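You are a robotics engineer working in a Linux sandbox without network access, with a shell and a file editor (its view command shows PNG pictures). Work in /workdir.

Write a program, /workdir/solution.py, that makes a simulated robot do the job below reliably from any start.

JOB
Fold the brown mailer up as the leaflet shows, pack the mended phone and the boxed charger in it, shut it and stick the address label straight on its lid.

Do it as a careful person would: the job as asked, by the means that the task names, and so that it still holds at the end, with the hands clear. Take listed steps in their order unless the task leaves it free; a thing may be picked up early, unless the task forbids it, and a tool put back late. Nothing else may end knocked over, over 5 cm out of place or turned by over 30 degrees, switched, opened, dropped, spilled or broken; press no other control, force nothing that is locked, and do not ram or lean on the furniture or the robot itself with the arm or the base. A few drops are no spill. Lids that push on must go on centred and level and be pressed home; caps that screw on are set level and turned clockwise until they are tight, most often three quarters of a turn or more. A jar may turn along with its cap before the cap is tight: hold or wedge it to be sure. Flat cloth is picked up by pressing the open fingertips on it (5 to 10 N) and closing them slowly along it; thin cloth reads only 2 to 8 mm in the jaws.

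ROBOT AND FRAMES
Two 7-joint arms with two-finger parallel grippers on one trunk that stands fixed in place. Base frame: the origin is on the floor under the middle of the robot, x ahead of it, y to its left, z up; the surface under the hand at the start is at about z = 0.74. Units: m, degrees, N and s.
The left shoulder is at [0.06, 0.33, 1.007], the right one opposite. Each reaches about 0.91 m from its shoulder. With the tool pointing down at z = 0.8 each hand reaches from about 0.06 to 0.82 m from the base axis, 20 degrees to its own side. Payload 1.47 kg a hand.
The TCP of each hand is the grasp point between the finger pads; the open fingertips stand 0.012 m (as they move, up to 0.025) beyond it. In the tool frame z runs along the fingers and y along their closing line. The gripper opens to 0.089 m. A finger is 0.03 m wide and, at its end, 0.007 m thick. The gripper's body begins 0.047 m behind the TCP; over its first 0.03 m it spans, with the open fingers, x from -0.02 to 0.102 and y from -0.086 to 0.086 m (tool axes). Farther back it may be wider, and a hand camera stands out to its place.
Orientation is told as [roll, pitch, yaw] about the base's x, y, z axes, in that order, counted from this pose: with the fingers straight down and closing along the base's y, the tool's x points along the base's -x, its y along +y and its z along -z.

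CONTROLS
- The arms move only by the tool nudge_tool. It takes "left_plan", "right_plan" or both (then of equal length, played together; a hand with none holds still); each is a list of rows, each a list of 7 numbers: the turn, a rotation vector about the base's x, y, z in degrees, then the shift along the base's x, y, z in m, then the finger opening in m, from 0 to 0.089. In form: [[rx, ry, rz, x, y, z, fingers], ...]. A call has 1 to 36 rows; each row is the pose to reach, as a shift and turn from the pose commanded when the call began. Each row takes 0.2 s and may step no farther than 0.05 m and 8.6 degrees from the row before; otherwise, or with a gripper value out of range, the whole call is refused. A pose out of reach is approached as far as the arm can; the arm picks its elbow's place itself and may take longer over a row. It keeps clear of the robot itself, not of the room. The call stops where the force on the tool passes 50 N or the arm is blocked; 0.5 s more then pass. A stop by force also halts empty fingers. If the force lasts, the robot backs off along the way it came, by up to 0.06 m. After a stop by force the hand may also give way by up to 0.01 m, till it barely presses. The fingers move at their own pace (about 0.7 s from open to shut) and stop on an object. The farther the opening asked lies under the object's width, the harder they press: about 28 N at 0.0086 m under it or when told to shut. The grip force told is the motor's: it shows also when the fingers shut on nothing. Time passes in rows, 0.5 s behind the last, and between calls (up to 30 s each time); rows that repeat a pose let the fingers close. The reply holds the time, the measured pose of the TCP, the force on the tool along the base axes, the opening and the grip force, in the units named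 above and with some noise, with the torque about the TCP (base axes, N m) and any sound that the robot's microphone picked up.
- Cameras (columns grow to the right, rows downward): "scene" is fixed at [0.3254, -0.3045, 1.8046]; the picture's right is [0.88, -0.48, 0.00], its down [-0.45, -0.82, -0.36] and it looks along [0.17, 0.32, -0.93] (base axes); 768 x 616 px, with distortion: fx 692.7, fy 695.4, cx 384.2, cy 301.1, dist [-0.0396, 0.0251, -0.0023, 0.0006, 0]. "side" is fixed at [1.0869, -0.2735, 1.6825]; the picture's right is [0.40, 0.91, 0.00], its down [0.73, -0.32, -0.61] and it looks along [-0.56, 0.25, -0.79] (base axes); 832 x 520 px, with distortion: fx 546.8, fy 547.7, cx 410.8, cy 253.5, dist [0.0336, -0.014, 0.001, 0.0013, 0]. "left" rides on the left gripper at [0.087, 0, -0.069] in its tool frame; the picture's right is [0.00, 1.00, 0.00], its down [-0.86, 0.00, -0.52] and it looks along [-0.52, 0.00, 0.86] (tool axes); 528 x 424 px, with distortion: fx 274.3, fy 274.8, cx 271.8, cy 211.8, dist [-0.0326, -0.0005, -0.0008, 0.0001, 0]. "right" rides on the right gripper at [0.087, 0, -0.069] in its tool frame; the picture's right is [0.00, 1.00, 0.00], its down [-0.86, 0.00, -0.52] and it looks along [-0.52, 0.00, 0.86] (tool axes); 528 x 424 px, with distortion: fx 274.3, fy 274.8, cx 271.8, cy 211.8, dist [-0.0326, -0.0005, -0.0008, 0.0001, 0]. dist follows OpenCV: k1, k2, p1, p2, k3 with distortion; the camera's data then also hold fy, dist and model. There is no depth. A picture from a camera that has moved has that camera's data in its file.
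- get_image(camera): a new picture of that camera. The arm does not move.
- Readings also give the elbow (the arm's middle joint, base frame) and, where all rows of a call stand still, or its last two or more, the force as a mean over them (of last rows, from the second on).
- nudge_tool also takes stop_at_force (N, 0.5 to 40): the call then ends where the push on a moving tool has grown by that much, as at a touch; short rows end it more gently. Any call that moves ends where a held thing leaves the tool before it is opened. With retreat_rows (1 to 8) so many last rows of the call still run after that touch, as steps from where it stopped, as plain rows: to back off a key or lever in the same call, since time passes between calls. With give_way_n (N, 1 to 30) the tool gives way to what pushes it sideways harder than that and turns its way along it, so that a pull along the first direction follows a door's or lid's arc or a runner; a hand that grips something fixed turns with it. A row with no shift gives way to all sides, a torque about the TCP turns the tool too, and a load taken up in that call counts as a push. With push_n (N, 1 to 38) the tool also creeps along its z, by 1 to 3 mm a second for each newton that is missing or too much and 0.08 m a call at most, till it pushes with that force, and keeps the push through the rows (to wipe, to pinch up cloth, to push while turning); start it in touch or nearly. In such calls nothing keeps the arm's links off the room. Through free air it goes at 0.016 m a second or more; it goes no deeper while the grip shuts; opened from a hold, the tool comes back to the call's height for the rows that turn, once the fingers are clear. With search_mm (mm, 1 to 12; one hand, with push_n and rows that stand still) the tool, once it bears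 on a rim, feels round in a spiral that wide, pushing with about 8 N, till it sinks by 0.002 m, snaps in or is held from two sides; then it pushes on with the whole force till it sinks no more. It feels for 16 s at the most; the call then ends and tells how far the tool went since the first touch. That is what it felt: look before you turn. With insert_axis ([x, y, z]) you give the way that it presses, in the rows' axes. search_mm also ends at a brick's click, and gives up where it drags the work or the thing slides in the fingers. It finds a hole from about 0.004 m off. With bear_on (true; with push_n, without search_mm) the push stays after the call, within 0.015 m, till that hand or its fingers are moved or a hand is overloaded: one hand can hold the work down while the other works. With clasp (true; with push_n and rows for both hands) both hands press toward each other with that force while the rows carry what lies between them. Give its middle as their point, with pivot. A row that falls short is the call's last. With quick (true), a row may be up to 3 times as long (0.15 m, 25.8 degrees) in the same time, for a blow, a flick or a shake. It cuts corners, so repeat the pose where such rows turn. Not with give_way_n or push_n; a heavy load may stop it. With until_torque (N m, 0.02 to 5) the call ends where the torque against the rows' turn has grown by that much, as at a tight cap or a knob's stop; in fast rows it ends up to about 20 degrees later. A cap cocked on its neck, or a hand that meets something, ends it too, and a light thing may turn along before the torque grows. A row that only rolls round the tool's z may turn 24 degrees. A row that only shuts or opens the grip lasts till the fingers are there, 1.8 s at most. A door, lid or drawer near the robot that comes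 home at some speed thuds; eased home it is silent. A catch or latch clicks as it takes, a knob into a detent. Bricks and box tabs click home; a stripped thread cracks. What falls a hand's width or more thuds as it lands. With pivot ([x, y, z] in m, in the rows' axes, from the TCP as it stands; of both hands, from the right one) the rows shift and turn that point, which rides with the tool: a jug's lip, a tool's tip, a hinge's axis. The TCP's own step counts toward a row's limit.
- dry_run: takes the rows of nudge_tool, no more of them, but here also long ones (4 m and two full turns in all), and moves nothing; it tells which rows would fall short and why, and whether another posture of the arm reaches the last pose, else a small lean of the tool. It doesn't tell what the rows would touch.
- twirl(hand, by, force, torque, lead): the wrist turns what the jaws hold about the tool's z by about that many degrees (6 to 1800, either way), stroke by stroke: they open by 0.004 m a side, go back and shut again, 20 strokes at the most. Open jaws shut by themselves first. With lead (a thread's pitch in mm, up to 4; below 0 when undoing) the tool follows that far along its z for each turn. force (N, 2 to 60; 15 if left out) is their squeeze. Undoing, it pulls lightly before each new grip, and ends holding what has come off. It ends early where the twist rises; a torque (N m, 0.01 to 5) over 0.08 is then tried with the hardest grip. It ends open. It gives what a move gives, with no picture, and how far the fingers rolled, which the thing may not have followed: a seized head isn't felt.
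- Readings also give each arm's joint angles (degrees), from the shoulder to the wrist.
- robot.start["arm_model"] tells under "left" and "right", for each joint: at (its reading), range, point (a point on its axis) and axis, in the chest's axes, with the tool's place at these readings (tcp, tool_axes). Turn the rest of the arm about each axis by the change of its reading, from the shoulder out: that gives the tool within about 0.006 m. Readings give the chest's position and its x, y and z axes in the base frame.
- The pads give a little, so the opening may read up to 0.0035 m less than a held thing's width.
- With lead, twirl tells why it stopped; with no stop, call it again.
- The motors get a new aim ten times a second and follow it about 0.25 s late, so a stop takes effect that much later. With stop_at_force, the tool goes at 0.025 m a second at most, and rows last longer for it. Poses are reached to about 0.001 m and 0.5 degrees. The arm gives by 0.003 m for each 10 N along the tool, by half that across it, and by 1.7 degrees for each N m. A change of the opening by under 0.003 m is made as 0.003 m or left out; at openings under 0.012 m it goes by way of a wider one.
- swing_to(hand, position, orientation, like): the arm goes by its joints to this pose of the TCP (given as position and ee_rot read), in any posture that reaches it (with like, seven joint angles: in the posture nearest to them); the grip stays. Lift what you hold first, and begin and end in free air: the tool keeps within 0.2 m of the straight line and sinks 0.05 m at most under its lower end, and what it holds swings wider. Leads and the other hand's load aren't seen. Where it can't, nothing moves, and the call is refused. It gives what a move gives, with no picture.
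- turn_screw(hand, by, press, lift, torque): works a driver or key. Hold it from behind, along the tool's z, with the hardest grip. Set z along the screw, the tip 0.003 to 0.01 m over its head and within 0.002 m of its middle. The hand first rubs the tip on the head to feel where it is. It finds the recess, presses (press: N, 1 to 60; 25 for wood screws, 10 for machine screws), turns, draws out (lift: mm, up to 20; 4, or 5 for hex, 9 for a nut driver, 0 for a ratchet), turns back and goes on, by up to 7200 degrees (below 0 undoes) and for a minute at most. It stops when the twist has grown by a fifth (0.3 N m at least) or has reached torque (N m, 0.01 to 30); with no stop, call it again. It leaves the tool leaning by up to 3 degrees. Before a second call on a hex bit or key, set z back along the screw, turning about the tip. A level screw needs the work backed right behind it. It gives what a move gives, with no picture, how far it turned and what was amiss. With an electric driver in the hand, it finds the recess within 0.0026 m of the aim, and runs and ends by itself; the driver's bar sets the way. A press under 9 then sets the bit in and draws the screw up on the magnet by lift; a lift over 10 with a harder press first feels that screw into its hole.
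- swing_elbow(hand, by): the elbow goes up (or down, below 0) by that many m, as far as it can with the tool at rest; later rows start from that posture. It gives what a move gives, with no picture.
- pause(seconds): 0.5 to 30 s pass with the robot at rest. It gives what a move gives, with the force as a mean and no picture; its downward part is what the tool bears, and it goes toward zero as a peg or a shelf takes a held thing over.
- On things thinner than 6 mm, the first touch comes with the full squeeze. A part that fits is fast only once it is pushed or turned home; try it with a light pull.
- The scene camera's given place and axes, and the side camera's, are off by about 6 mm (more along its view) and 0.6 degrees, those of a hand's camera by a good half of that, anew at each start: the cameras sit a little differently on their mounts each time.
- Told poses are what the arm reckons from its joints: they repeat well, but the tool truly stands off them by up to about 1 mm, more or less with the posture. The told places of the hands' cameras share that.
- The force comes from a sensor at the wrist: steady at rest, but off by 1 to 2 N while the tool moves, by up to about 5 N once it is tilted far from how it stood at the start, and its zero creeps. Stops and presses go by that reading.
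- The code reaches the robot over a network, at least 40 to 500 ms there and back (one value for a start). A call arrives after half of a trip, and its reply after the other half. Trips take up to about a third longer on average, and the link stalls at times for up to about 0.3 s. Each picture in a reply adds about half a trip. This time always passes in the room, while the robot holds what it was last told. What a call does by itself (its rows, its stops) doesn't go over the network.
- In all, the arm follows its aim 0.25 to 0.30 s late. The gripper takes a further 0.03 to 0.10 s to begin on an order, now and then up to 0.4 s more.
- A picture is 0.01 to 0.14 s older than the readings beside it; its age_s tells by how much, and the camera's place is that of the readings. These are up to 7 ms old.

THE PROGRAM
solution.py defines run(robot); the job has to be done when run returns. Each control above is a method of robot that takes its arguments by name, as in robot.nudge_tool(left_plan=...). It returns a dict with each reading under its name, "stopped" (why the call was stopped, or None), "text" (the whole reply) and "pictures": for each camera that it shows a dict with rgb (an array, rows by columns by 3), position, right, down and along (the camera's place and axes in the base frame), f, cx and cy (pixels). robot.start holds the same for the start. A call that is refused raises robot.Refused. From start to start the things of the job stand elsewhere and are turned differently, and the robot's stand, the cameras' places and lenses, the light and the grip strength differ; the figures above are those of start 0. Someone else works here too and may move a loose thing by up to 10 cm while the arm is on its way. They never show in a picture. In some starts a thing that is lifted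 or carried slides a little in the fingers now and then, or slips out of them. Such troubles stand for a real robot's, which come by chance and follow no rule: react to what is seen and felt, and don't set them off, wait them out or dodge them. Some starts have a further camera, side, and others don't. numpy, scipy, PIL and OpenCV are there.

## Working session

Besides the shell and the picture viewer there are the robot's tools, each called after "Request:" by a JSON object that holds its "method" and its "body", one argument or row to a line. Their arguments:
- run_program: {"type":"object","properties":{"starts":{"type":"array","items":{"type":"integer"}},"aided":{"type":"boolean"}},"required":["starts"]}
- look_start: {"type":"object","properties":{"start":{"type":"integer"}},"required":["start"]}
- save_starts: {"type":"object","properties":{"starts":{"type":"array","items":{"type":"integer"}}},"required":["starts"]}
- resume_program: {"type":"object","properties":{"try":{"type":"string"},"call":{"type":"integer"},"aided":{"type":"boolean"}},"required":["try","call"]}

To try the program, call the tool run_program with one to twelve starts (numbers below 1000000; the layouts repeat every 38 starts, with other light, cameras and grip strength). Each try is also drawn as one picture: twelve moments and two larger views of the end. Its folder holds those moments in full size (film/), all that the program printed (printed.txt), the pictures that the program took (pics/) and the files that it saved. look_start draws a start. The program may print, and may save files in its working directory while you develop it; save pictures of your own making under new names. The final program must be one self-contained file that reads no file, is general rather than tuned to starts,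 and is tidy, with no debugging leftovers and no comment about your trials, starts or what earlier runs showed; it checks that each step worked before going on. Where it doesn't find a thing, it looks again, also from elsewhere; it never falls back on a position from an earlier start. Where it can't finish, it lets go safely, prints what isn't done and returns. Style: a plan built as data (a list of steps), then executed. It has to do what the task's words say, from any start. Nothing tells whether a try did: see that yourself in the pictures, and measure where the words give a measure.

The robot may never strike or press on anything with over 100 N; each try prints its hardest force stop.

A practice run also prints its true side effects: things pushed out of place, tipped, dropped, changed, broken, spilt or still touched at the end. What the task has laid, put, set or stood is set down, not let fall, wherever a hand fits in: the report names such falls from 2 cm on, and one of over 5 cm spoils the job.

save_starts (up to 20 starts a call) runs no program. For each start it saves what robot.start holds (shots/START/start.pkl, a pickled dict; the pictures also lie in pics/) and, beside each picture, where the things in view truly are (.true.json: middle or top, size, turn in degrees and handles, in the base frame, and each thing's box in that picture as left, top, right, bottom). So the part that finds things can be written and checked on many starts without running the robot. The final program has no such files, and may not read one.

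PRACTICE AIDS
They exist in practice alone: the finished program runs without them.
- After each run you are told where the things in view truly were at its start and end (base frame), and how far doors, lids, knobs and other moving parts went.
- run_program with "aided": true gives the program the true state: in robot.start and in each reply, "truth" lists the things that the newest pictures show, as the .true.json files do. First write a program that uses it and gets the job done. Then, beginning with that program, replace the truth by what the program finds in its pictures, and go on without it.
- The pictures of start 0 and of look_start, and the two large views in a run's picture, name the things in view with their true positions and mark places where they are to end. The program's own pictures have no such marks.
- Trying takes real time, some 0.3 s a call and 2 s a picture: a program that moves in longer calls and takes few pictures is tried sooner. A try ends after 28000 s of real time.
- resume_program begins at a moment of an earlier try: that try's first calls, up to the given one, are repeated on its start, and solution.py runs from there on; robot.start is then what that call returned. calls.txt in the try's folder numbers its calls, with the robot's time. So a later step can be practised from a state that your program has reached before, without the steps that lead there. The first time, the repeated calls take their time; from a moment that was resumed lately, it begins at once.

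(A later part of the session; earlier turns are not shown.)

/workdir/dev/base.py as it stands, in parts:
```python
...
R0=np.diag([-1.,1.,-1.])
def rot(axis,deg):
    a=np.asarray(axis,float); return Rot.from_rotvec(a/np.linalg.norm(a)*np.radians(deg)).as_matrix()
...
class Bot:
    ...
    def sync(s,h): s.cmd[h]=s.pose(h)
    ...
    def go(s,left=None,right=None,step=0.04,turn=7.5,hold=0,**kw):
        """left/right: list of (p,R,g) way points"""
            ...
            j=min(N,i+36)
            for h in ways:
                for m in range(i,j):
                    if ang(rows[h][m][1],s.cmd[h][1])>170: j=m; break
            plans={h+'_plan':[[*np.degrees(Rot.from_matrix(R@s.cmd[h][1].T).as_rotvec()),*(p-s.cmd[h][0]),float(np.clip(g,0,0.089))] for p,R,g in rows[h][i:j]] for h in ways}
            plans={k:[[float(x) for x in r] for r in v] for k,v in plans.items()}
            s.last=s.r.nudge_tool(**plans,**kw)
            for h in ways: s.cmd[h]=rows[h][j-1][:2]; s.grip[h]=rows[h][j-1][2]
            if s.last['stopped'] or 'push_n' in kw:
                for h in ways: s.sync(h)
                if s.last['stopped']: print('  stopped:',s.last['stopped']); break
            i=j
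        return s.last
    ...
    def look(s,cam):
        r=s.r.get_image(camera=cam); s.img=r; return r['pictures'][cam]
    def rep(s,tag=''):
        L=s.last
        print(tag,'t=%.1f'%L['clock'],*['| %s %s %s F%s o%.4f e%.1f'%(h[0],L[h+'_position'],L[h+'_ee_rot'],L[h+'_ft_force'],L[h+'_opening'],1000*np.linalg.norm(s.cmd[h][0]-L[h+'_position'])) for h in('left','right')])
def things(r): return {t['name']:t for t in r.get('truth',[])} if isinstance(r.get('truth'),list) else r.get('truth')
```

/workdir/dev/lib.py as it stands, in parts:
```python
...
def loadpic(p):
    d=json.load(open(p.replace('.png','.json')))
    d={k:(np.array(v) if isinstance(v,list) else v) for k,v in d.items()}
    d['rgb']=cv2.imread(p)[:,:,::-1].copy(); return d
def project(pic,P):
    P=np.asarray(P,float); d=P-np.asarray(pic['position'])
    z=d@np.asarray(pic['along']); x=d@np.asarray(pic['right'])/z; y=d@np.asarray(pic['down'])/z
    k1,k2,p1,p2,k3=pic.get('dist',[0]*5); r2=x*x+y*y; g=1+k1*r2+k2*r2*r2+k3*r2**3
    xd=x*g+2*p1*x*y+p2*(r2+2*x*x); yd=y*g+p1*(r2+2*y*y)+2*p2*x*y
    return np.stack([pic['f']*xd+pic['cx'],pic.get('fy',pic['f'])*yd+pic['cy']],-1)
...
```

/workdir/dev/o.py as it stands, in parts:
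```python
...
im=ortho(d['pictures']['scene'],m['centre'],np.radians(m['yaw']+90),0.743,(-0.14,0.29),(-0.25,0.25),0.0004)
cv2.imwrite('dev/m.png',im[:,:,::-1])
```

Request:
{"method": "run_program", "body": {
  "starts": [5]
}}

```text
start 5: the program ran to its end; ended at 23 s after 15 calls; force stops 0; side effects: none; picture: runs/005_start5/film.png
truly, at the start (base frame, m): brown mailer middle [0.543, 0.072, 0.741], turned -89.0 degrees; mended phone middle [0.687, -0.282, 0.754], turned 139.0 degrees; brown mailer inside top [0.547, 0.072, 0.743], turned -89.0 degrees; boxed charger middle [0.764, -0.194, 0.756], turned 139.0 degrees; address label middle [0.672, 0.381, 0.815], turned -55.0 degrees; brown mailer left front ear middle [0.461, 0.183, 0.741], turned to -0.0 degrees (shut 90.0, open 0.0); brown mailer front wall middle [0.461, 0.071, 0.741], turned to 0.0 degrees (shut 90.0, open 0.0); brown mailer left outer wall middle [0.541, 0.196, 0.741], turned to -0.0 degrees (shut 90.0, open 0.0); brown mailer left wall top middle [0.541, 0.229, 0.741], turned to -0.0 degrees (shut 90.0, open 0.0); brown mailer left inner wall middle [0.54, 0.262, 0.741], turned to -0.0 degrees (shut 90.0, open 0.0); brown mailer left back ear middle [0.622, 0.185, 0.741], turned to 0.0 degrees (shut 90.0, open 0.0); brown mailer right front ear middle [0.463, -0.042, 0.741], turned to -0.0 degrees (shut 90.0, open 0.0); brown mailer back wall middle [0.625, 0.073, 0.741], turned to -0.0 degrees (shut 90.0, open 0.0); brown mailer right outer wall middle [0.544, -0.052, 0.741], turned to -0.0 degrees (shut 90.0, open 0.0); brown mailer right wall top middle [0.544, -0.086, 0.741], turned to -0.0 degrees (shut 90.0, open 0.0); brown mailer left lid wing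 middle [0.704, 0.178, 0.741], turned to 0.0 degrees (shut 90.0, open 0.0)
truly, at the end (base frame, m): brown mailer middle [0.543, 0.072, 0.741], turned -89.0 degrees; mended phone middle [0.687, -0.282, 0.754], turned 139.0 degrees; brown mailer inside top [0.547, 0.072, 0.743], turned -89.0 degrees; boxed charger middle [0.764, -0.194, 0.756], turned 139.0 degrees; address label middle [0.672, 0.381, 0.815], turned -55.0 degrees; brown mailer right front ear middle [0.463, -0.042, 0.741], turned to -0.0 degrees (shut 90.0, open 0.0); brown mailer right outer wall middle [0.544, -0.052, 0.741], turned to -0.0 degrees (shut 90.0, open 0.0); brown mailer right wall top middle [0.544, -0.086, 0.741], turned to -0.0 degrees (shut 90.0, open 0.0); brown mailer right inner wall middle [0.545, -0.119, 0.741], turned to -0.0 degrees (shut 90.0, open 0.0); brown mailer front wall middle [0.461, 0.071, 0.741], turned to 0.0 degrees (shut 90.0, open 0.0); brown mailer right back ear middle [0.624, -0.04, 0.741], turned to 0.0 degrees (shut 90.0, open 0.0); brown mailer left front ear middle [0.461, 0.183, 0.741], turned to -0.0 degrees (shut 90.0, open 0.0); brown mailer back wall middle [0.625, 0.073, 0.741], turned to -0.0 degrees (shut 90.0, open 0.0); brown mailer left outer wall middle [0.541, 0.196, 0.741], turned to -0.0 degrees (shut 90.0, open 0.0); brown mailer left wall top middle [0.541, 0.229, 0.741], turned to -0.0 degrees (shut 90.0, open 0.0); brown mailer left back ear middle [0.622, 0.185, 0.741], turned to 0.0 degrees (shut 90.0, open 0.0)
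truly, parts that move: brown mailer left front ear turns from 90 (shut) to 0 (open) degrees: -0 at the start, -0 to -0 on the way, -0 at the end; brown mailer front wall turns from 90 (shut) to 0 (open) degrees: 0 at the start, 0 to 0 on the way, 0 at the end; brown mailer left outer wall turns from 90 (shut) to 0 (open) degrees: -0 at the start, -0 to -0 on the way, -0 at the end; brown mailer left wall top turns from 90 (shut) to 0 (open) degrees: -0 at the start, -0 to -0 on the way, -0 at the end; brown mailer left inner wall turns from 90 (shut) to 0 (open) degrees: -0 at the start, -0 to -0 on the way, -0 at the end; brown mailer left back ear turns from 90 (shut) to 0 (open) degrees: 0 at the start, 0 to 0 on the way, 0 at the end; brown mailer right front ear turns from 90 (shut) to 0 (open) degrees: -0 at the start, -0 to -0 on the way, -0 at the end; brown mailer back wall turns from 90 (shut) to 0 (open) degrees: -0 at the start, -0 to -0 on the way, -0 at the end
left 1 every row is in reach
left -1 left hand would fall short: row 6, 7, 8, 9, 10, 11, 12, 13, 14, 15, 16, 17, 18 (row 6: joint 7 at its end (1 is at the shoulder); short by 0.0 m and 6.0 degrees; another posture of the arm reaches the last pose)
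right 1 every row is in reach
right -1 right hand would fall short: row 6, 7, 8, 9, 10, 11, 12, 13, 14, 15, 16, 17, 18 (row 6: joint 7 at its end (1 is at the shoulder); short by 0.0 m and 8.0 degrees; another posture of the arm reaches the last pose)
 t=10.3 | l [0.5008, 0.0806, 0.9308] [-0.4, -58.8, -89.7] F[0.0, -0.2, 0.0] o0.0889 e1.3 | r [0.4487, -0.6697, 1.0441] [0.0, 0.0, 0.0] F[-0.1, -0.2, 0.1] o0.0889 e0.1
[16.5, 8.0, -7.5, 127.7, 73.3, 63.2, 51.2]
[0.5    0.1853 0.891 ] [-0.0023 -1.     -0.0011]
 t=15.0 | l [0.5001, 0.0801, 0.9301] [-0.4, -58.9, -89.8] F[0.0, -0.2, -0.2] o0.0889 e0.2 | r [0.4992, -0.0348, 0.8909] [0.1, -0.2, 90.0] F[0.2, 0.0, 0.1] o0.0889 e0.4
[24.5, 15.9, 10.1, 110.1, -3.1, 54.2, 126.1]
 t=17.0 | l [0.5002, 0.0802, 0.9301] [-0.4, -58.9, -89.8] F[0.1, -0.3, -0.3] o0.0889 e0.3 | r [0.4992, -0.035, 0.891] [0.0, -0.2, 89.9] F[0.2, -0.1, 0.1] o0.0297 e0.5
[24.5, 15.9, 10.1, 110.1, -3.1, 54.2, 126.1]
 t=18.9 | l [0.5002, 0.0802, 0.9301] [-0.4, -58.9, -89.8] F[0.3, -0.1, -0.3] o0.0889 e0.3 | r [0.4992, -0.035, 0.891] [0.1, -0.2, 89.9] F[0.1, -0.1, 0.1] o0.0000 e0.5
[24.5, 15.9, 10.1, 110.1, -3.1, 54.2, 126.1]
 t=22.5 | l [0.5001, 0.0802, 0.9302] [-0.4, -58.9, -89.8] F[0.2, 0.0, -0.4] o0.0889 e0.3 | r [0.4992, -0.0343, 0.8909] [0.0, 0.0, 0.2] F[0.2, -0.2, -0.1] o0.0000 e0.5
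[98.3, 61.0, -89.2, 105.1, 62.0, 82.2, 175.2]
```

```bash
cd /workdir; ls runs/005_start5/pics/ | grep png; python3 - <<'E'
import sys; sys.path.insert(0,'dev')
from lib import *
fs=sorted(glob.glob('runs/005_start5/pics/*_left.png'))[2:]
ims=[]
for f in fs:
    p=loadpic(f)
    # rectify on plane y=-0.035
    xs=np.arange(0.62,0.38,-0.0004); zs=np.arange(1.06,0.85,-0.0004)
    Zz,Xx=np.meshgrid(zs,xs,indexing='ij')
    P=np.stack([Xx,np.full_like(Xx,-0.035),Zz],-1); px=project(p,P).astype(np.float32)
    im=cv2.remap(p['rgb'],px[...,0],px[...,1],cv2.INTER_CUBIC)
    im=(255*(im/255.)**0.6).astype(np.uint8)
    for k in range(-2,17,1):
        r=int((1.06-0.891-k*0.01)/0.0004); cv2.line(im,(0,r),(12,r),(255,0,0),1)
        if k%2==0: cv2.putText(im,str(k*10),(14,r+4),0,0.4,(255,0,0),1)
    for k in range(-10,11):
        c=int((0.62-0.4992+k*0.01)/0.0004); cv2.line(im,(c,im.shape[0]-10),(c,im.shape[0]),(255,0,0),1 if k else 3)
    ims.append(im)
cv2.imwrite('dev/m.png',np.vstack([np.hstack(ims[:2]),np.hstack(ims[2:])])[:,:,::-1])
E
```

```text
000_left.png
000_right.png
000_scene.png
000_side.png
008_left.png
011_left.png
014_left.png
016_left.png
019_left.png
```

View /workdir/dev/m.png

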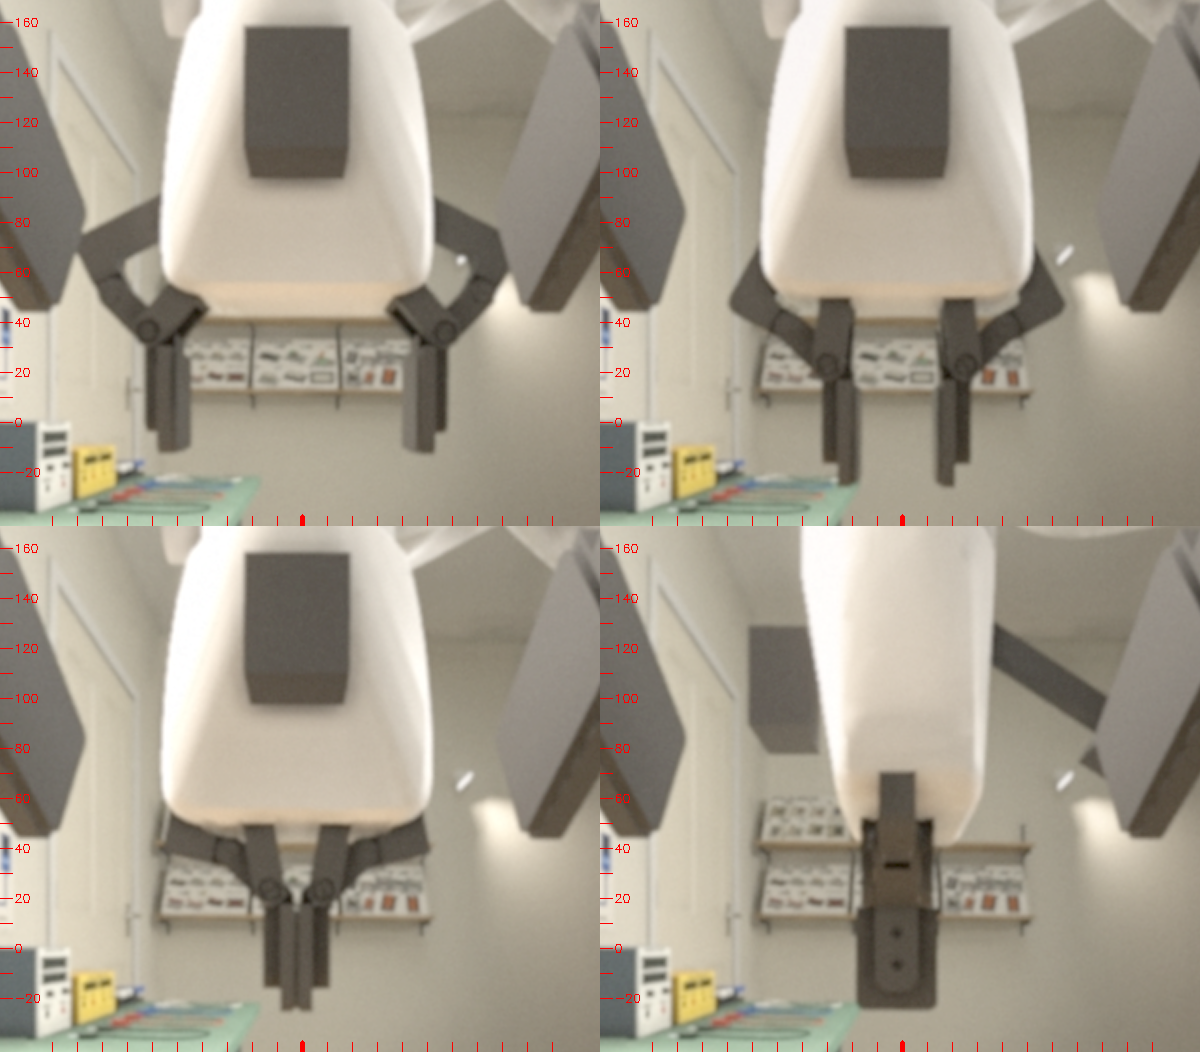

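```bash
cd /workdir; cat >> dev/base.py <<'E'
TIPG=[0,0.004,0.015,0.03,0.05,0.07,0.089]; TIPZ=[0.0241,0.0245,0.0252,0.0248,0.0229,0.0187,0.0123]
def tiplen(g): return float(np.interp(g,TIPG,TIPZ))
class Frame:
    def __init__(s,x,y,yaw,z=0.74): s.o=np.array([x,y,z]); s.yaw=yaw; s.R=rot(Z,yaw)
    def p(s,u): return s.o+s.R@np.asarray(u,float)
    def inv(s,p): return s.R.T@(np.asarray(p)-s.o)
    def tip(s,u,R,g=0.0,off=(0,0,0)):
        """pose that puts the tool point (off from the middle of the fingertips) at u; R in box frame"""
        Rw=s.R@R
        return s.p(u)-Rw@(np.array(off,float)+[0,0,tiplen(g)]),Rw,g
def ori(yaw,lean=0,to=0):
    """fingers down, turned by yaw, body leaning by lean toward direction to"""
    d=np.radians(to)
    return rot([-np.sin(d),np.cos(d),0],lean)@rot(Z,yaw)@R0
SH={'front wall':'F','back wall':'B','lid':'lid','tuck flap':'tuck','left front ear':'lfe','right front ear':'rfe','left back ear':'lbe','right back ear':'rbe','left outer wall':'lo','left wall top':'lt','left inner wall':'li','right outer wall':'ro','right wall top':'rt','right inner wall':'ri','left lid wing':'lw','right lid wing':'rw'}
def state(b,cams=('side',),tag=''):
    T={}
    for c in cams:
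        b.look(c); T.update(things(b.img))
    m=T.get('brown mailer',{})
    print('  ##',tag,m.get('centre'),m.get('yaw'),m.get('tilt'),' '.join('%s=%g'%(v,T['brown mailer '+k]['now']) for k,v in SH.items() if 'brown mailer '+k in T))
    return T
def true_frame(T):
    m=T['brown mailer']; yaw=m['yaw']+90
    pts=[(T['brown mailer '+k]['pivot'][:2],v) for k,v in (('left inner wall',(0,.1612)),('right inner wall',(0,-.1612)),('left outer wall',(0,.0933)),('right outer wall',(0,-.0933)),('front wall',(-.0515,0)),('back wall',(.0515,0))) if 'brown mailer '+k in T and (abs(T['brown mailer '+k]['pivot'][2]-0.741)<0.0015)]+[(m['centre'][:2],(0,0))]
    A=np.array([p for p,_ in pts]); B=np.array([v for _,v in pts])
    if np.ptp(B,axis=0).max()>0.15:
        a=A-A.mean(0); c=B-B.mean(0); yaw=np.degrees(np.arctan2((c[:,0]*a[:,1]-c[:,1]*a[:,0]).sum(),(a*c).sum()))
    o=A.mean(0)-rot(Z,yaw)[:2,:2]@B.mean(0)
    return Frame(o[0],o[1],yaw)
E
cat > dev/e3.py <<'E'
def run(robot):
    b=Bot(robot); F=true_frame(things(robot.start)); print(F.o,F.yaw)
    RL=ori(180,20,90); RR=ori(0)
    b.go(left=[([0.5,0.25,1.0],ori(90),0.0),F.tip([0.03,0.06,0.1],RL),F.tip([0.03,0.06,0.012],RL)],right=[([0.45,-0.2,1.0],ori(0),0),F.tip([-0.135,-0.05,0.1],RR),F.tip([-0.135,-0.05,0.01],RR)]); b.rep()
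    b.go(left=[F.tip([0.03,0.06,-0.003],RL)],step=0.002,stop_at_force=3); b.rep('touch')
    b.go(left=[(b.cmd['left'][0]-[0,0,0.003],None,None)],hold=2); b.rep('hold')
    b.go(right=[F.tip([-0.135,-0.05,0.0003],RR)],hold=2); b.rep('down')
    b.go(right=[F.tip([-0.120,-0.05,0.0003],RR)],step=0.001,stop_at_force=2); b.rep('edge')
    tip=F.inv(b.cmd['right'][0])+[0.015,0,-0.0241]; print('edge at',tip)
    L=-0.0515-tip[0]-0.0006
    def arc(a): a=np.radians(a); return F.tip([-0.0515-L*np.cos(a)-0.015,-0.05,tip[2]+L*np.sin(a)],RR)
    b.go(right=[arc(0)],hold=2); b.rep('press')
    a0=0
    for a in (6,15,30,45,60):
        b.go(right=[arc(x) for x in np.arange(a0+3,a+1,3)],hold=2); b.rep('a%d'%a); a0=a; state(b)
    p=b.cmd['right'][0]
    b.go(right=[(p+[-0.05,0,0],None,None)],hold=2); state(b,tag='released')
    for a in (90,110,130):
        h=0.04; u=-0.0515-h/np.tan(np.radians(a)) if a<=90 else -0.0515-h/np.tan(np.radians(a))
        b.go(right=[F.tip([-0.125,-0.05,0.02],RR),F.tip([-0.085,-0.05,0.03],RR),F.tip([u-0.017,-0.05,h],RR)],step=0.008,hold=3); b.rep('push%d'%a); state(b)
        b.go(right=[F.tip([-0.125,-0.05,h],RR)],step=0.01,hold=2); state(b,tag='released')
    robot.pause(seconds=20); state(b,tag='20s later')
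E
cat dev/base.py dev/e3.py > solution.py
```

```text
(no output)
```

Request:
{"method": "run_program", "body": {
  "starts": [5],
  "aided": true
}}

```text
start 5: the program ran to its end; ended at 69 s after 33 calls; force stops 0; side effects: none; picture: runs/006_start5/film.png
truly, at the start (base frame, m): brown mailer middle [0.543, 0.072, 0.741], turned -89.0 degrees; mended phone middle [0.687, -0.282, 0.754], turned 139.0 degrees; brown mailer inside top [0.547, 0.072, 0.743], turned -89.0 degrees; boxed charger middle [0.764, -0.194, 0.756], turned 139.0 degrees; address label middle [0.672, 0.381, 0.815], turned -55.0 degrees; brown mailer left front ear middle [0.461, 0.183, 0.741], turned to -0.0 degrees (shut 90.0, open 0.0); brown mailer front wall middle [0.461, 0.071, 0.741], turned to 0.0 degrees (shut 90.0, open 0.0); brown mailer left outer wall middle [0.541, 0.196, 0.741], turned to -0.0 degrees (shut 90.0, open 0.0); brown mailer left wall top middle [0.541, 0.229, 0.741], turned to -0.0 degrees (shut 90.0, open 0.0); brown mailer left inner wall middle [0.54, 0.262, 0.741], turned to -0.0 degrees (shut 90.0, open 0.0); brown mailer left back ear middle [0.622, 0.185, 0.741], turned to 0.0 degrees (shut 90.0, open 0.0); brown mailer right front ear middle [0.463, -0.042, 0.741], turned to -0.0 degrees (shut 90.0, open 0.0); brown mailer back wall middle [0.625, 0.073, 0.741], turned to -0.0 degrees (shut 90.0, open 0.0); brown mailer right outer wall middle [0.544, -0.052, 0.741], turned to -0.0 degrees (shut 90.0, open 0.0); brown mailer right wall top middle [0.544, -0.086, 0.741], turned to -0.0 degrees (shut 90.0, open 0.0); brown mailer left lid wing middle [0.704, 0.178, 0.741], turned to 0.0 degrees (shut 90.0, open 0.0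)
truly, at the end (base frame, m): brown mailer middle [0.543, 0.072, 0.741], turned -89.0 degrees; mended phone middle [0.687, -0.282, 0.754], turned 139.0 degrees; brown mailer inside top [0.547, 0.072, 0.743], turned -89.0 degrees; boxed charger middle [0.764, -0.194, 0.756], turned 139.0 degrees; address label middle [0.672, 0.381, 0.815], turned -55.0 degrees; brown mailer left outer wall middle [0.541, 0.196, 0.741], turned to -0.0 degrees (shut 90.0, open 0.0); brown mailer left back ear middle [0.622, 0.185, 0.741], turned to 0.0 degrees (shut 90.0, open 0.0); brown mailer back wall middle [0.625, 0.073, 0.741], turned to -0.0 degrees (shut 90.0, open 0.0); brown mailer left wall top middle [0.541, 0.229, 0.741], turned to -0.0 degrees (shut 90.0, open 0.0); brown mailer left front ear middle [0.461, 0.183, 0.741], turned to -0.0 degrees (shut 90.0, open 0.0); brown mailer left inner wall middle [0.54, 0.262, 0.741], turned to -0.0 degrees (shut 90.0, open 0.0); brown mailer front wall middle [0.461, 0.071, 0.741], turned to 0.0 degrees (shut 90.0, open 0.0); brown mailer left lid wing middle [0.704, 0.178, 0.741], turned to 0.0 degrees (shut 90.0, open 0.0); brown mailer right front ear middle [0.463, -0.042, 0.741], turned to -0.0 degrees (shut 90.0, open 0.0); brown mailer lid middle [0.705, 0.073, 0.741], turned to -0.0 degrees (shut 90.0, open 0.0); brown mailer right outer wall middle [0.544, -0.052, 0.741], turned to -0.0 degrees (shut 90.0, open 0.0)
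truly, parts that move: brown mailer left front ear turns from 90 (shut) to 0 (open) degrees: -0 at the start, -0 to -0 on the way, -0 at the end; brown mailer front wall turns from 90 (shut) to 0 (open) degrees: 0 at the start, 0 to 0 on the way, 0 at the end; brown mailer left outer wall turns from 90 (shut) to 0 (open) degrees: -0 at the start, -0 to -0 on the way, -0 at the end; brown mailer left wall top turns from 90 (shut) to 0 (open) degrees: -0 at the start, -0 to -0 on the way, -0 at the end; brown mailer left inner wall turns from 90 (shut) to 0 (open) degrees: -0 at the start, -0 to -0 on the way, -0 at the end; brown mailer left back ear turns from 90 (shut) to 0 (open) degrees: 0 at the start, 0 to 0 on the way, 0 at the end; brown mailer right front ear turns from 90 (shut) to 0 (open) degrees: -0 at the start, -0 to -0 on the way, -0 at the end; brown mailer back wall turns from 90 (shut) to 0 (open) degrees: -0 at the start, -0 to -0 on the way, -0 at the end
0 lfe=-0 rfe=-0 lbe=0 lo=-0 lt=-0 li=-0 ro=-0 lw=0
a15 t=18.6 | l [0.5722, 0.1407, 0.845] [19.8, -0.1, -179.5] F[0.3, -0.2, 0.0] o0.0000 e88.4 | r [0.4271, 0.0141, 0.8716] [0.0, -0.1, 0.8] F[0.1, 0.0, 0.1] o0.0000 e93.7
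  ##  [0.543, 0.072, 0.741] -89.0 0 F=0 B=-0 lid=-0 lfe=-0 rfe=-0 lbe=0 lo=-0 lt=-0 li=-0 ro=-0 lw=0
a30 t=20.7 | l [0.5722, 0.1407, 0.845] [19.8, -0.1, -179.6] F[0.3, -0.2, 0.0] o0.0000 e88.4 | r [0.4319, 0.0137, 0.8841] [0.0, -0.1, 0.8] F[0.0, -0.1, 0.0] o0.0000 e93.5
  ##  [0.543, 0.072, 0.741] -89.0 0 F=0 B=-0 lid=-0 lfe=-0 rfe=-0 lbe=0 lo=-0 lt=-0 li=-0 ro=-0 lw=0
a45 t=22.8 | l [0.5722, 0.1407, 0.845] [19.8, -0.1, -179.6] F[0.3, -0.1, 0.0] o0.0000 e88.4 | r [0.4407, 0.014, 0.8955] [0.0, -0.1, 0.8] F[0.0, 0.0, -0.3] o0.0000 e93.9
  ##  [0.543, 0.072, 0.741] -89.0 0 F=0 B=-0 lid=-0 lfe=-0 rfe=-0 lbe=0 lo=-0 lt=-0 li=-0 ro=-0 lw=0
a60 t=24.8 | l [0.5722, 0.1407, 0.845] [19.8, -0.1, -179.6] F[0.3, -0.3, 0.1] o0.0000 e88.4 | r [0.4514, 0.0141, 0.9043] [0.0, -0.1, 0.8] F[0.1, -0.3, 0.0] o0.0000 e94.3
  ##  [0.543, 0.072, 0.741] -89.0 0 F=0 B=-0 lid=-0 lfe=-0 rfe=-0 lbe=0 lo=-0 lt=-0 li=-0 ro=-0 lw=0
  ## released [0.543, 0.072, 0.741] -89.0 0 F=0 B=-0 lid=-0 lfe=-0 rfe=-0 lbe=0 rbe=0 lo=-0 lt=-0 li=-0 lw=0
push90 t=30.1 | l [0.5722, 0.1407, 0.845] [19.8, -0.1, -179.6] F[0.2, -0.1, 0.0] o0.0000 e88.4 | r [0.4759, 0.0144, 0.8976] [0.0, -0.1, 0.8] F[0.0, 0.1, 0.0] o0.0000 e93.7
  ##  [0.543, 0.072, 0.741] -89.0 0 F=0 B=-0 lid=-0 lfe=-0 rfe=-0 lbe=0 lo=-0 lt=-0 li=-0 ro=-0 lw=0
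  ## released [0.543, 0.072, 0.741] -89.0 0 F=0 B=-0 lid=-0 lfe=-0 rfe=-0 lbe=0 lo=-0 lt=-0 li=-0 ro=-0 lw=0
push110 t=36.5 | l [0.5722, 0.1407, 0.845] [19.8, -0.1, -179.6] F[0.1, -0.1, 0.3] o0.0000 e88.4 | r [0.4902, 0.0147, 0.8979] [0.0, -0.1, 0.8] F[0.0, -0.2, -0.1] o0.0000 e94.0
  ##  [0.543, 0.072, 0.741] -89.0 0 F=0 B=-0 lid=-0 lfe=-0 rfe=-0 lbe=0 lo=-0 lt=-0 li=-0 ro=-0 lw=0
  ## released [0.543, 0.072, 0.741] -89.0 0 F=0 B=-0 lid=-0 lfe=-0 rfe=-0 lbe=0 lo=-0 lt=-0 li=-0 ro=-0 lw=0
push130 t=44.4 | l [0.5722, 0.1407, 0.845] [19.8, -0.1, -179.6] F[0.1, -0.2, 0.2] o0.0000 e88.4 | r [0.51, 0.0146, 0.8985] [0.0, -0.1, 0.7] F[0.3, 0.0, 0.0] o0.0000 e94.6
  ##  [0.543, 0.072, 0.741] -89.0 0 F=0 B=-0 lid=-0 lfe=-0 rfe=-0 lbe=0 lo=-0 lt=-0 li=-0 ro=-0 lw=0
  ## released [0.543, 0.072, 0.741] -89.0 0 F=0 B=-0 lid=-0 lfe=-0 rfe=-0 lbe=0 lo=-0 lt=-0 li=-0 ro=-0 lw=0
  ## 20s later [0.543, 0.072, 0.741] -89.0 0 F=0 B=-0 lid=-0 lfe=-0 rfe=-0 lbe=0 lo=-0 lt=-0 li=-0 ro=-0 lw=0
```

```bash
cd /workdir; head -12 runs/006_start5/printed.txt | cut -c1-500
```

```text
[0.54279016 0.0716349  0.74      ] 0.6188007900436686
 t=6.3 | l [0.5722, 0.1403, 0.862] [19.8, -0.1, -179.5] F[0.1, -0.1, -0.1] o0.0000 e87.4 | r [0.4092, 0.0136, 0.8679] [-0.1, -0.2, 0.8] F[0.1, 0.0, 0.2] o0.0000 e94.0
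touch t=8.5 | l [0.5719, 0.1406, 0.8474] [19.8, -0.1, -179.6] F[0.2, -0.2, 0.1] o0.0000 e87.8 | r [0.4091, 0.0134, 0.8679] [0.0, -0.1, 0.8] F[0.1, 0.0, 0.1] o0.0000 e94.0
hold t=9.7 | l [0.5722, 0.1407, 0.8449] [19.8, -0.1, -179.5] F[0.0, -0.1, -0.1] o0.0000 e88.3 | r [0.4091, 0.0134, 0.8679] [0.0, -0.1, 0.8] F[0.1, 0.1, 0.1] o0.0000 e94.0
down t=10.9 | l [0.5722, 0.1407, 0.845] [19.8, -0.1, -179.5] F[0.2, -0.2, -0.2] o0.0000 e88.4 | r [0.4096, 0.0134, 0.8583] [-0.1, -0.1, 0.8] F[0.1, 0.1, -0.1] o0.0000 e94.2
edge t=14.4 | l [0.5722, 0.1407, 0.845] [19.8, -0.1, -179.5] F[0.2, -0.3, 0.0] o0.0000 e88.4 | r [0.4245, 0.0133, 0.8575] [0.0, -0.1, 0.8] F[0.2, -0.1, 0.1] o0.0000 e93.4
edge at [-0.105  -0.05    0.0003]
press t=15.6 | l [0.5722, 0.1407, 0.845] [19.8, -0.1, -179.5] F[0.3, 0.0, 0.2] o0.0000 e88.4 | r [0.4248, 0.0141, 0.858] [0.0, -0.1, 0.8] F[0.0, -0.2, 0.2] o0.0000 e93.8
a6 t=17.0 | l [0.5722, 0.1407, 0.845] [19.8, -0.1, -179.6] F[0.3, -0.3, 0.1] o0.0000 e88.4 | r [0.4257, 0.014, 0.8637] [0.0, -0.1, 0.8] F[0.0, 0.0, 0.0] o0.0000 e94.0
  ##  [0.543, 0.072, 0.741] -89.0 0 F=0 B=-0 lid=-0 lfe=-0 rfe=-0 lbe=0 lo=-0 lt=-0 li=-0 ro=-0 lw=0
a15 t=18.6 | l [0.5722, 0.1407, 0.845] [19.8, -0.1, -179.5] F[0.3, -0.2, 0.0] o0.0000 e88.4 | r [0.4271, 0.0141, 0.8716] [0.0, -0.1, 0.8] F[0.1, 0.0, 0.1] o0.0000 e93.7
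  ##  [0.543, 0.072, 0.741] -89.0 0 F=0 B=-0 lid=-0 lfe=-0 rfe=-0 lbe=0 lo=-0 lt=-0 li=-0 ro=-0 lw=0
```

```bash
cd /workdir; python3 - <<'E'
s=open('dev/base.py').read()
s=s.replace("""            if s.last['stopped'] or 'push_n' in kw:
                for h in ways: s.sync(h)
                if s.last['stopped']: print('  stopped:',s.last['stopped']); break
""","""            notes=[l for l in s.last['text'].split('\\n') if not l.startswith(('clock','left_','right_','chest','left joints','right joints','stopped in row'))]
            if notes: print('  note:',notes)
            if s.last['stopped'] or 'push_n' in kw or any('short' in l for l in notes):
                for h in ways: s.sync(h)
                if s.last['stopped']:
                    print('  stopped:',s.last['stopped'][:60 if 'as was asked' in s.last['stopped'] else 300]); break
""")
open('dev/base.py','w').write(s)
s=open('dev/e3.py').read()
s=s.replace("b.rep()\n","b.rep(); print(b.last['text']); b.look('scene'); b.look('side'); return\n",1)
open('dev/e3b.py','w').write(s)
E
cat dev/base.py dev/e3b.py > solution.py
```

```text
(no output)
```

Request:
{"method": "run_program", "body": {
  "starts": [5],
  "aided": true
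}}

```text
start 5: the program ran to its end; ended at 7 s after 4 calls; force stops 0; side effects: none; picture: runs/007_start5/film.png
truly, at the start (base frame, m): brown mailer middle [0.543, 0.072, 0.741], turned -89.0 degrees; mended phone middle [0.687, -0.282, 0.754], turned 139.0 degrees; brown mailer inside top [0.547, 0.072, 0.743], turned -89.0 degrees; boxed charger middle [0.764, -0.194, 0.756], turned 139.0 degrees; address label middle [0.672, 0.381, 0.815], turned -55.0 degrees; brown mailer left front ear middle [0.461, 0.183, 0.741], turned to -0.0 degrees (shut 90.0, open 0.0); brown mailer front wall middle [0.461, 0.071, 0.741], turned to 0.0 degrees (shut 90.0, open 0.0); brown mailer left outer wall middle [0.541, 0.196, 0.741], turned to -0.0 degrees (shut 90.0, open 0.0); brown mailer left wall top middle [0.541, 0.229, 0.741], turned to -0.0 degrees (shut 90.0, open 0.0); brown mailer left inner wall middle [0.54, 0.262, 0.741], turned to -0.0 degrees (shut 90.0, open 0.0); brown mailer left back ear middle [0.622, 0.185, 0.741], turned to 0.0 degrees (shut 90.0, open 0.0); brown mailer right front ear middle [0.463, -0.042, 0.741], turned to -0.0 degrees (shut 90.0, open 0.0); brown mailer back wall middle [0.625, 0.073, 0.741], turned to -0.0 degrees (shut 90.0, open 0.0); brown mailer right outer wall middle [0.544, -0.052, 0.741], turned to -0.0 degrees (shut 90.0, open 0.0); brown mailer right wall top middle [0.544, -0.086, 0.741], turned to -0.0 degrees (shut 90.0, open 0.0); brown mailer left lid wing middle [0.704, 0.178, 0.741], turned to 0.0 degrees (shut 90.0, open 0.0)
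truly, at the end (base frame, m): brown mailer middle [0.543, 0.072, 0.741], turned -89.0 degrees; mended phone middle [0.687, -0.282, 0.754], turned 139.0 degrees; brown mailer inside top [0.547, 0.072, 0.743], turned -89.0 degrees; boxed charger middle [0.764, -0.194, 0.756], turned 139.0 degrees; address label middle [0.672, 0.381, 0.815], turned -55.0 degrees; brown mailer left outer wall middle [0.541, 0.196, 0.741], turned to -0.0 degrees (shut 90.0, open 0.0); brown mailer left back ear middle [0.622, 0.185, 0.741], turned to 0.0 degrees (shut 90.0, open 0.0); brown mailer front wall middle [0.461, 0.071, 0.741], turned to 0.0 degrees (shut 90.0, open 0.0); brown mailer back wall middle [0.625, 0.073, 0.741], turned to -0.0 degrees (shut 90.0, open 0.0); brown mailer right front ear middle [0.463, -0.042, 0.741], turned to -0.0 degrees (shut 90.0, open 0.0); brown mailer left wall top middle [0.541, 0.229, 0.741], turned to -0.0 degrees (shut 90.0, open 0.0); brown mailer left front ear middle [0.461, 0.183, 0.741], turned to -0.0 degrees (shut 90.0, open 0.0); brown mailer left inner wall middle [0.54, 0.262, 0.741], turned to -0.0 degrees (shut 90.0, open 0.0); brown mailer left lid wing middle [0.704, 0.178, 0.741], turned to 0.0 degrees (shut 90.0, open 0.0); brown mailer lid middle [0.705, 0.073, 0.741], turned to -0.0 degrees (shut 90.0, open 0.0); brown mailer right outer wall middle [0.544, -0.052, 0.741], turned to -0.0 degrees (shut 90.0, open 0.0)
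truly, parts that move: brown mailer left front ear turns from 90 (shut) to 0 (open) degrees: -0 at the start, -0 to -0 on the way, -0 at the end; brown mailer front wall turns from 90 (shut) to 0 (open) degrees: 0 at the start, 0 to 0 on the way, 0 at the end; brown mailer left outer wall turns from 90 (shut) to 0 (open) degrees: -0 at the start, -0 to -0 on the way, -0 at the end; brown mailer left wall top turns from 90 (shut) to 0 (open) degrees: -0 at the start, -0 to -0 on the way, -0 at the end; brown mailer left inner wall turns from 90 (shut) to 0 (open) degrees: -0 at the start, -0 to -0 on the way, -0 at the end; brown mailer left back ear turns from 90 (shut) to 0 (open) degrees: 0 at the start, 0 to 0 on the way, 0 at the end; brown mailer right front ear turns from 90 (shut) to 0 (open) degrees: -0 at the start, -0 to -0 on the way, -0 at the end; brown mailer back wall turns from 90 (shut) to 0 (open) degrees: -0 at the start, -0 to -0 on the way, -0 at the end
[0.54279016 0.0716349  0.74      ] 0.6188007900436686
  note: ['right hand out of reach, approached as far as the arm can: row 2 (row 2: joint 7 at its end (1 is at the shoulder); short by 0.008 m and 0.0 degrees)']
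 t=6.3 | l [0.5722, 0.1403, 0.862] [19.8, -0.1, -179.5] F[0.1, -0.1, -0.1] o0.0000 e0.0 | r [0.4092, 0.0136, 0.8679] [-0.1, -0.2, 0.8] F[0.1, 0.0, 0.2] o0.0000 e0.0
clock: 6.3
left_position: [0.5722, 0.1403, 0.862]
left_ee_rot: [19.8, -0.1, -179.5]
left_ft_force: [0.1, -0.1, -0.1]
left_ft_torque: [0.0, 0.01, -0.02]
left_opening: 0.0
left_finger_force: 23.3
left_joint angles: [28.6, 19.5, -15.6, 112.7, 33.4, 48.5, -7.9]
left_elbow: [0.1942, 0.2731, 1.266]
right_position: [0.4092, 0.0136, 0.8679]
right_ee_rot: [-0.1, -0.2, 0.8]
right_ft_force: [0.1, 0.0, 0.2]
right_ft_torque: [-0.01, 0.02, 0.01]
right_opening: 0.0
right_finger_force: 22.6
right_joint angles: [-71.0, -98.0, 69.4, 114.0, 88.9, 111.9, 175.4]
right_elbow: [0.0111, -0.0371, 0.9852]
right hand out of reach, approached as far as the arm can: row 2 (row 2: joint 7 at its end (1 is at the shoulder); short by 0.008 m and 0.0 degrees)
left joints allow a turn about the tool's z of: [170.0, -190.0]
right joints allow a turn about the tool's z of: [0.0, -350.0]
chest position: [-0.0001, -0.0001, 1.0069]
chest axes: [[1.0, 0.0, 0.0], [0.0, 1.0, 0.0], [0.0, 0.0, 1.0]]
```

View /workdir/runs/006_start5/film/02_12s.png

```text
The path /workdir/runs/006_start5/film/02_12s.png does not exist. Please provide a valid path.
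```

```bash
cd /workdir; cat >> dev/base.py <<'E'
def home(b):
    w={}
    for h,sg in(('left',1),('right',-1)):
        j7=b.last[h+'_joint angles'][6]; d=-np.sign(j7)*sg
        p=np.array([0.42,0.3*sg,1.03]); w[h]=[(None,ori(90*d),0.0),(p,ori(180*d),0.0)]
    b.go(**w)
E
python3 - <<'E'
s=open('/workdir/dev/e3.py').read()
a=s.index("    b.go(left=[([0.5,0.25"); e=s.index("\n",a)
s=s[:a]+"""    home(b)
    b.go(right=[(None,ori(270),0),([0.42,-0.15,1.0],ori(340),0)])
    b.go(left=[F.tip([0.03,0.06,0.1],RL),F.tip([0.03,0.06,0.012],RL)],right=[F.tip([-0.135,-0.05,0.1],RR),F.tip([-0.135,-0.05,0.01],RR)]); b.rep(); print(b.last['right_joint angles'])"""+s[e:]
open('/workdir/dev/e3.py','w').write(s)
E
cat dev/base.py dev/e3.py > solution.py
```

```text
(no output)
```

Request:
{"method": "run_program", "body": {
  "starts": [5],
  "aided": true
}}

```text
start 5: the program ran to its end; ended at 74 s after 35 calls; force stops 0; side effects: post box is still touched; picture: runs/008_start5/film.png
truly, at the start (base frame, m): brown mailer middle [0.543, 0.072, 0.741], turned -89.0 degrees; mended phone middle [0.687, -0.282, 0.754], turned 139.0 degrees; brown mailer inside top [0.547, 0.072, 0.743], turned -89.0 degrees; boxed charger middle [0.764, -0.194, 0.756], turned 139.0 degrees; address label middle [0.672, 0.381, 0.815], turned -55.0 degrees; brown mailer left front ear middle [0.461, 0.183, 0.741], turned to -0.0 degrees (shut 90.0, open 0.0); brown mailer front wall middle [0.461, 0.071, 0.741], turned to 0.0 degrees (shut 90.0, open 0.0); brown mailer left outer wall middle [0.541, 0.196, 0.741], turned to -0.0 degrees (shut 90.0, open 0.0); brown mailer left wall top middle [0.541, 0.229, 0.741], turned to -0.0 degrees (shut 90.0, open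 0.0); brown mailer left inner wall middle [0.54, 0.262, 0.741], turned to -0.0 degrees (shut 90.0, open 0.0); brown mailer left back ear middle [0.622, 0.185, 0.741], turned to 0.0 degrees (shut 90.0, open 0.0); brown mailer right front ear middle [0.463, -0.042, 0.741], turned to -0.0 degrees (shut 90.0, open 0.0); brown mailer back wall middle [0.625, 0.073, 0.741], turned to -0.0 degrees (shut 90.0, open 0.0); brown mailer right outer wall middle [0.544, -0.052, 0.741], turned to -0.0 degrees (shut 90.0, open 0.0); brown mailer right wall top middle [0.544, -0.086, 0.741], turned to -0.0 degrees (shut 90.0, open 0.0); brown mailer left lid wing middle [0.704, 0.178, 0.741], turned to 0.0 degrees (shut 90.0, open 0.0)
truly, at the end (base frame, m): brown mailer middle [0.545, 0.071, 0.741], turned -89.0 degrees; mended phone middle [0.687, -0.282, 0.754], turned 139.0 degrees; brown mailer inside top [0.549, 0.071, 0.743], turned -89.0 degrees; boxed charger middle [0.764, -0.194, 0.756], turned 139.0 degrees; address label middle [0.672, 0.381, 0.815], turned -55.0 degrees; brown mailer left outer wall middle [0.543, 0.195, 0.742], turned to 0.0 degrees (shut 90.0, open 0.0); brown mailer left back ear middle [0.623, 0.185, 0.742], turned to 0.0 degrees (shut 90.0, open 0.0); brown mailer back wall middle [0.627, 0.073, 0.741], turned to 0.0 degrees (shut 90.0, open 0.0); brown mailer front wall middle [0.463, 0.07, 0.742], turned to 0.0 degrees (shut 90.0, open 0.0); brown mailer left wall top middle [0.542, 0.229, 0.742], turned to -0.0 degrees (shut 90.0, open 0.0); brown mailer right front ear middle [0.467, -0.043, 0.742], turned to 0.0 degrees (shut 90.0, open 0.0); brown mailer left front ear middle [0.462, 0.182, 0.742], turned to 0.0 degrees (shut 90.0,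 open 0.0); brown mailer left inner wall middle [0.541, 0.262, 0.742], turned to -0.0 degrees (shut 90.0, open 0.0); brown mailer left lid wing middle [0.705, 0.179, 0.741], turned to 0.0 degrees (shut 90.0, open 0.0); brown mailer lid middle [0.707, 0.074, 0.741], turned to -0.0 degrees (shut 90.0, open 0.0); brown mailer right outer wall middle [0.547, -0.053, 0.742], turned to 0.0 degrees (shut 90.0, open 0.0)
truly, parts that move: brown mailer left front ear turns from 90 (shut) to 0 (open) degrees: -0 at the start, -0 to -0 on the way, 0 at the end; brown mailer front wall turns from 90 (shut) to 0 (open) degrees: 0 at the start, 0 to 0 on the way, 0 at the end; brown mailer left outer wall turns from 90 (shut) to 0 (open) degrees: -0 at the start, -0 to -0 on the way, 0 at the end; brown mailer left wall top turns from 90 (shut) to 0 (open) degrees: -0 at the start, -0 to -0 on the way, -0 at the end; brown mailer left inner wall turns from 90 (shut) to 0 (open) degrees: -0 at the start, -0 to -0 on the way, -0 at the end; brown mailer left back ear turns from 90 (shut) to 0 (open) degrees: 0 at the start, 0 to 0 on the way, 0 at the end; brown mailer right front ear turns from 90 (shut) to 0 (open) degrees: -0 at the start, -0 to -0 on the way, 0 at the end; brown mailer back wall turns from 90 (shut) to 0 (open) degrees: -0 at the start, -0 to -0 on the way, 0 at the end
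 0.8] F[0.4, 0.0, 0.0] o0.0000 e0.4
  ##  [0.544, 0.071, 0.741] -89.0 0 F=0 B=0 lid=0 lfe=0 rfe=0 lbe=0 lo=0 lt=-0 li=-0 ro=0 lw=0
a15 t=25.1 | l [0.5724, 0.1401, 0.7673] [20.0, 0.0, -179.2] F[0.1, 0.2, 1.5] o0.0000 e3.2 | r [0.4196, 0.0209, 0.7793] [0.2, 0.1, 0.8] F[0.3, -0.2, -0.2] o0.0000 e0.7
  ##  [0.545, 0.071, 0.741] -89.0 0 F=0 B=0 lid=-0 lfe=0 rfe=0 lbe=0 lo=0 lt=-0 li=-0 ro=0 lw=0
a30 t=27.1 | l [0.5724, 0.1401, 0.7673] [20.0, 0.1, -179.2] F[-0.2, 0.0, 1.4] o0.0000 e3.2 | r [0.4257, 0.0205, 0.7937] [0.2, 0.1, 0.8] F[0.1, -0.3, 0.1] o0.0000 e0.2
  ##  [0.545, 0.071, 0.741] -89.0 0 F=0 B=0 lid=-0 lfe=0 rfe=0 lbe=0 lo=0 lt=-0 li=-0 ro=0 lw=0
a45 t=29.2 | l [0.5724, 0.1401, 0.7673] [20.0, 0.1, -179.2] F[0.0, -0.2, 1.4] o0.0000 e3.2 | r [0.4349, 0.0204, 0.8059] [0.1, 0.1, 0.8] F[-0.1, -0.1, 0.2] o0.0000 e0.3
  ##  [0.545, 0.071, 0.741] -89.0 0 F=0 B=0 lid=-0 lfe=0 rfe=0 lbe=0 lo=0 lt=-0 li=-0 ro=0 lw=0
a60 t=31.2 | l [0.5725, 0.1401, 0.7673] [20.0, 0.1, -179.2] F[-0.1, 0.0, 1.5] o0.0000 e3.2 | r [0.447, 0.0203, 0.8157] [0.2, 0.1, 0.8] F[0.0, -0.1, 0.0] o0.0000 e0.4
  ##  [0.545, 0.071, 0.741] -89.0 0 F=0 B=0 lid=-0 lfe=0 rfe=0 lbe=0 lo=0 lt=-0 li=-0 ro=0 lw=0
  ## released [0.545, 0.071, 0.741] -89.0 0 F=0 B=0 lid=-0 lfe=0 rfe=0 lbe=0 lo=0 lt=-0 li=-0 ro=0 lw=0
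push90 t=36.8 | l [0.5724, 0.1401, 0.7673] [20.0, 0.0, -179.2] F[-0.4, 0.0, 1.4] o0.0000 e3.2 | r [0.4741, 0.0208, 0.8044] [0.2, 0.1, 0.8] F[-0.1, -0.2, 0.2] o0.0000 e0.8
  ##  [0.545, 0.071, 0.741] -89.0 0 F=0 B=0 lfe=0 rfe=0 lbe=0 lo=0 lt=-0 li=-0 ro=0 rt=-0 lw=0
  ## released [0.545, 0.071, 0.741] -89.0 0 F=0 B=0 lid=-0 lfe=0 rfe=0 lbe=0 lo=0 lt=-0 li=-0 ro=0 lw=0
push110 t=43.1 | l [0.5725, 0.1401, 0.7673] [20.0, 0.1, -179.2] F[-0.1, 0.1, 1.4] o0.0000 e3.2 | r [0.4891, 0.0213, 0.8037] [0.2, 0.1, 0.8] F[0.0, 0.0, 0.1] o0.0000 e0.6
  ##  [0.545, 0.071, 0.741] -89.0 0 F=0 B=0 lfe=0 rfe=0 lbe=0 lo=0 lt=-0 li=-0 ro=0 rt=-0 lw=0
  ## released [0.545, 0.071, 0.741] -89.0 0 F=0 B=0 lid=-0 lfe=0 rfe=0 lbe=0 lo=0 lt=-0 li=-0 ro=0 lw=0
push130 t=50.2 | l [0.5725, 0.1401, 0.7673] [20.0, 0.1, -179.2] F[0.0, 0.2, 1.4] o0.0000 e3.2 | r [0.5082, 0.0213, 0.8044] [0.1, 0.1, 0.8] F[0.1, 0.1, -0.1] o0.0000 e0.4
  ##  [0.545, 0.071, 0.741] -89.0 0 F=0 B=0 lfe=0 rfe=0 lbe=0 lo=0 lt=-0 li=-0 ro=0 rt=-0 lw=0
  ## released [0.545, 0.071, 0.741] -89.0 0 F=0 B=0 lid=-0 lfe=0 rfe=0 lbe=0 lo=0 lt=-0 li=-0 ro=0 lw=0
  ## 20s later [0.545, 0.071, 0.741] -89.0 0 F=0 B=0 lid=-0 lfe=0 rfe=0 lbe=0 lo=0 lt=-0 li=-0 ro=0 lw=0
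```

```bash
cd /workdir; head -12 runs/008_start5/printed.txt | cut -c1-500
```

```text
[0.54279016 0.0716349  0.74      ] 0.6188007900436686
 t=13.8 | l [0.5724, 0.1398, 0.7746] [20.1, 0.1, -179.2] F[0.4, -0.4, 0.0] o0.0000 e0.5 | r [0.4087, 0.0207, 0.774] [0.2, 0.1, 0.3] F[0.5, 0.5, 0.3] o0.0000 e0.6
[50.1, 22.3, -5.0, 123.1, 3.6, 34.7, -137.8]
  stopped: stopped in row 7 (left hand): the force on the tool changed 
touch t=15.7 | l [0.5718, 0.1403, 0.7672] [20.0, 0.1, -179.2] F[0.1, 0.0, 1.0] o0.0000 e0.0 | r [0.4084, 0.0202, 0.7738] [0.2, 0.0, 0.3] F[0.2, 0.0, 0.3] o0.0000 e0.3
hold t=16.8 | l [0.5719, 0.1403, 0.7667] [20.1, 0.1, -179.2] F[-1.8, 0.4, 5.1] o0.0000 e2.5 | r [0.4083, 0.0202, 0.7739] [0.2, 0.0, 0.3] F[0.2, -0.1, 0.2] o0.0000 e0.2
down t=18.0 | l [0.572, 0.1403, 0.7667] [20.1, 0.1, -179.2] F[-1.9, 0.4, 5.3] o0.0000 e2.5 | r [0.4081, 0.0202, 0.7643] [0.2, 0.0, 0.3] F[0.0, 0.2, -0.1] o0.0000 e0.3
  stopped: stopped in row 12 (right hand): the force on the tool change
edge t=20.9 | l [0.5725, 0.1402, 0.7673] [20.0, 0.1, -179.2] F[0.3, 0.2, 1.4] o0.0000 e3.2 | r [0.4171, 0.0201, 0.7643] [0.2, 0.0, 0.3] F[-0.1, 0.1, -0.2] o0.0000 e0.0
edge at [-0.1112394  -0.05017445  0.0002    ]
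press t=22.1 | l [0.5725, 0.1402, 0.7673] [20.0, 0.1, -179.2] F[0.4, 0.5, 1.5] o0.0000 e3.2 | r [0.4169, 0.0201, 0.7642] [0.2, 0.0, 0.3] F[0.0, 0.0, -0.2] o0.0000 e0.8
a6 t=23.4 | l [0.5725, 0.1402, 0.7673] [20.0, 0.1, -179.2] F[0.2, 0.2, 1.2] o0.0000 e3.2 | r [0.418, 0.0205, 0.7702] [0.1, 0.1, 0.8] F[0.4, 0.0, 0.0] o0.0000 e0.4
```

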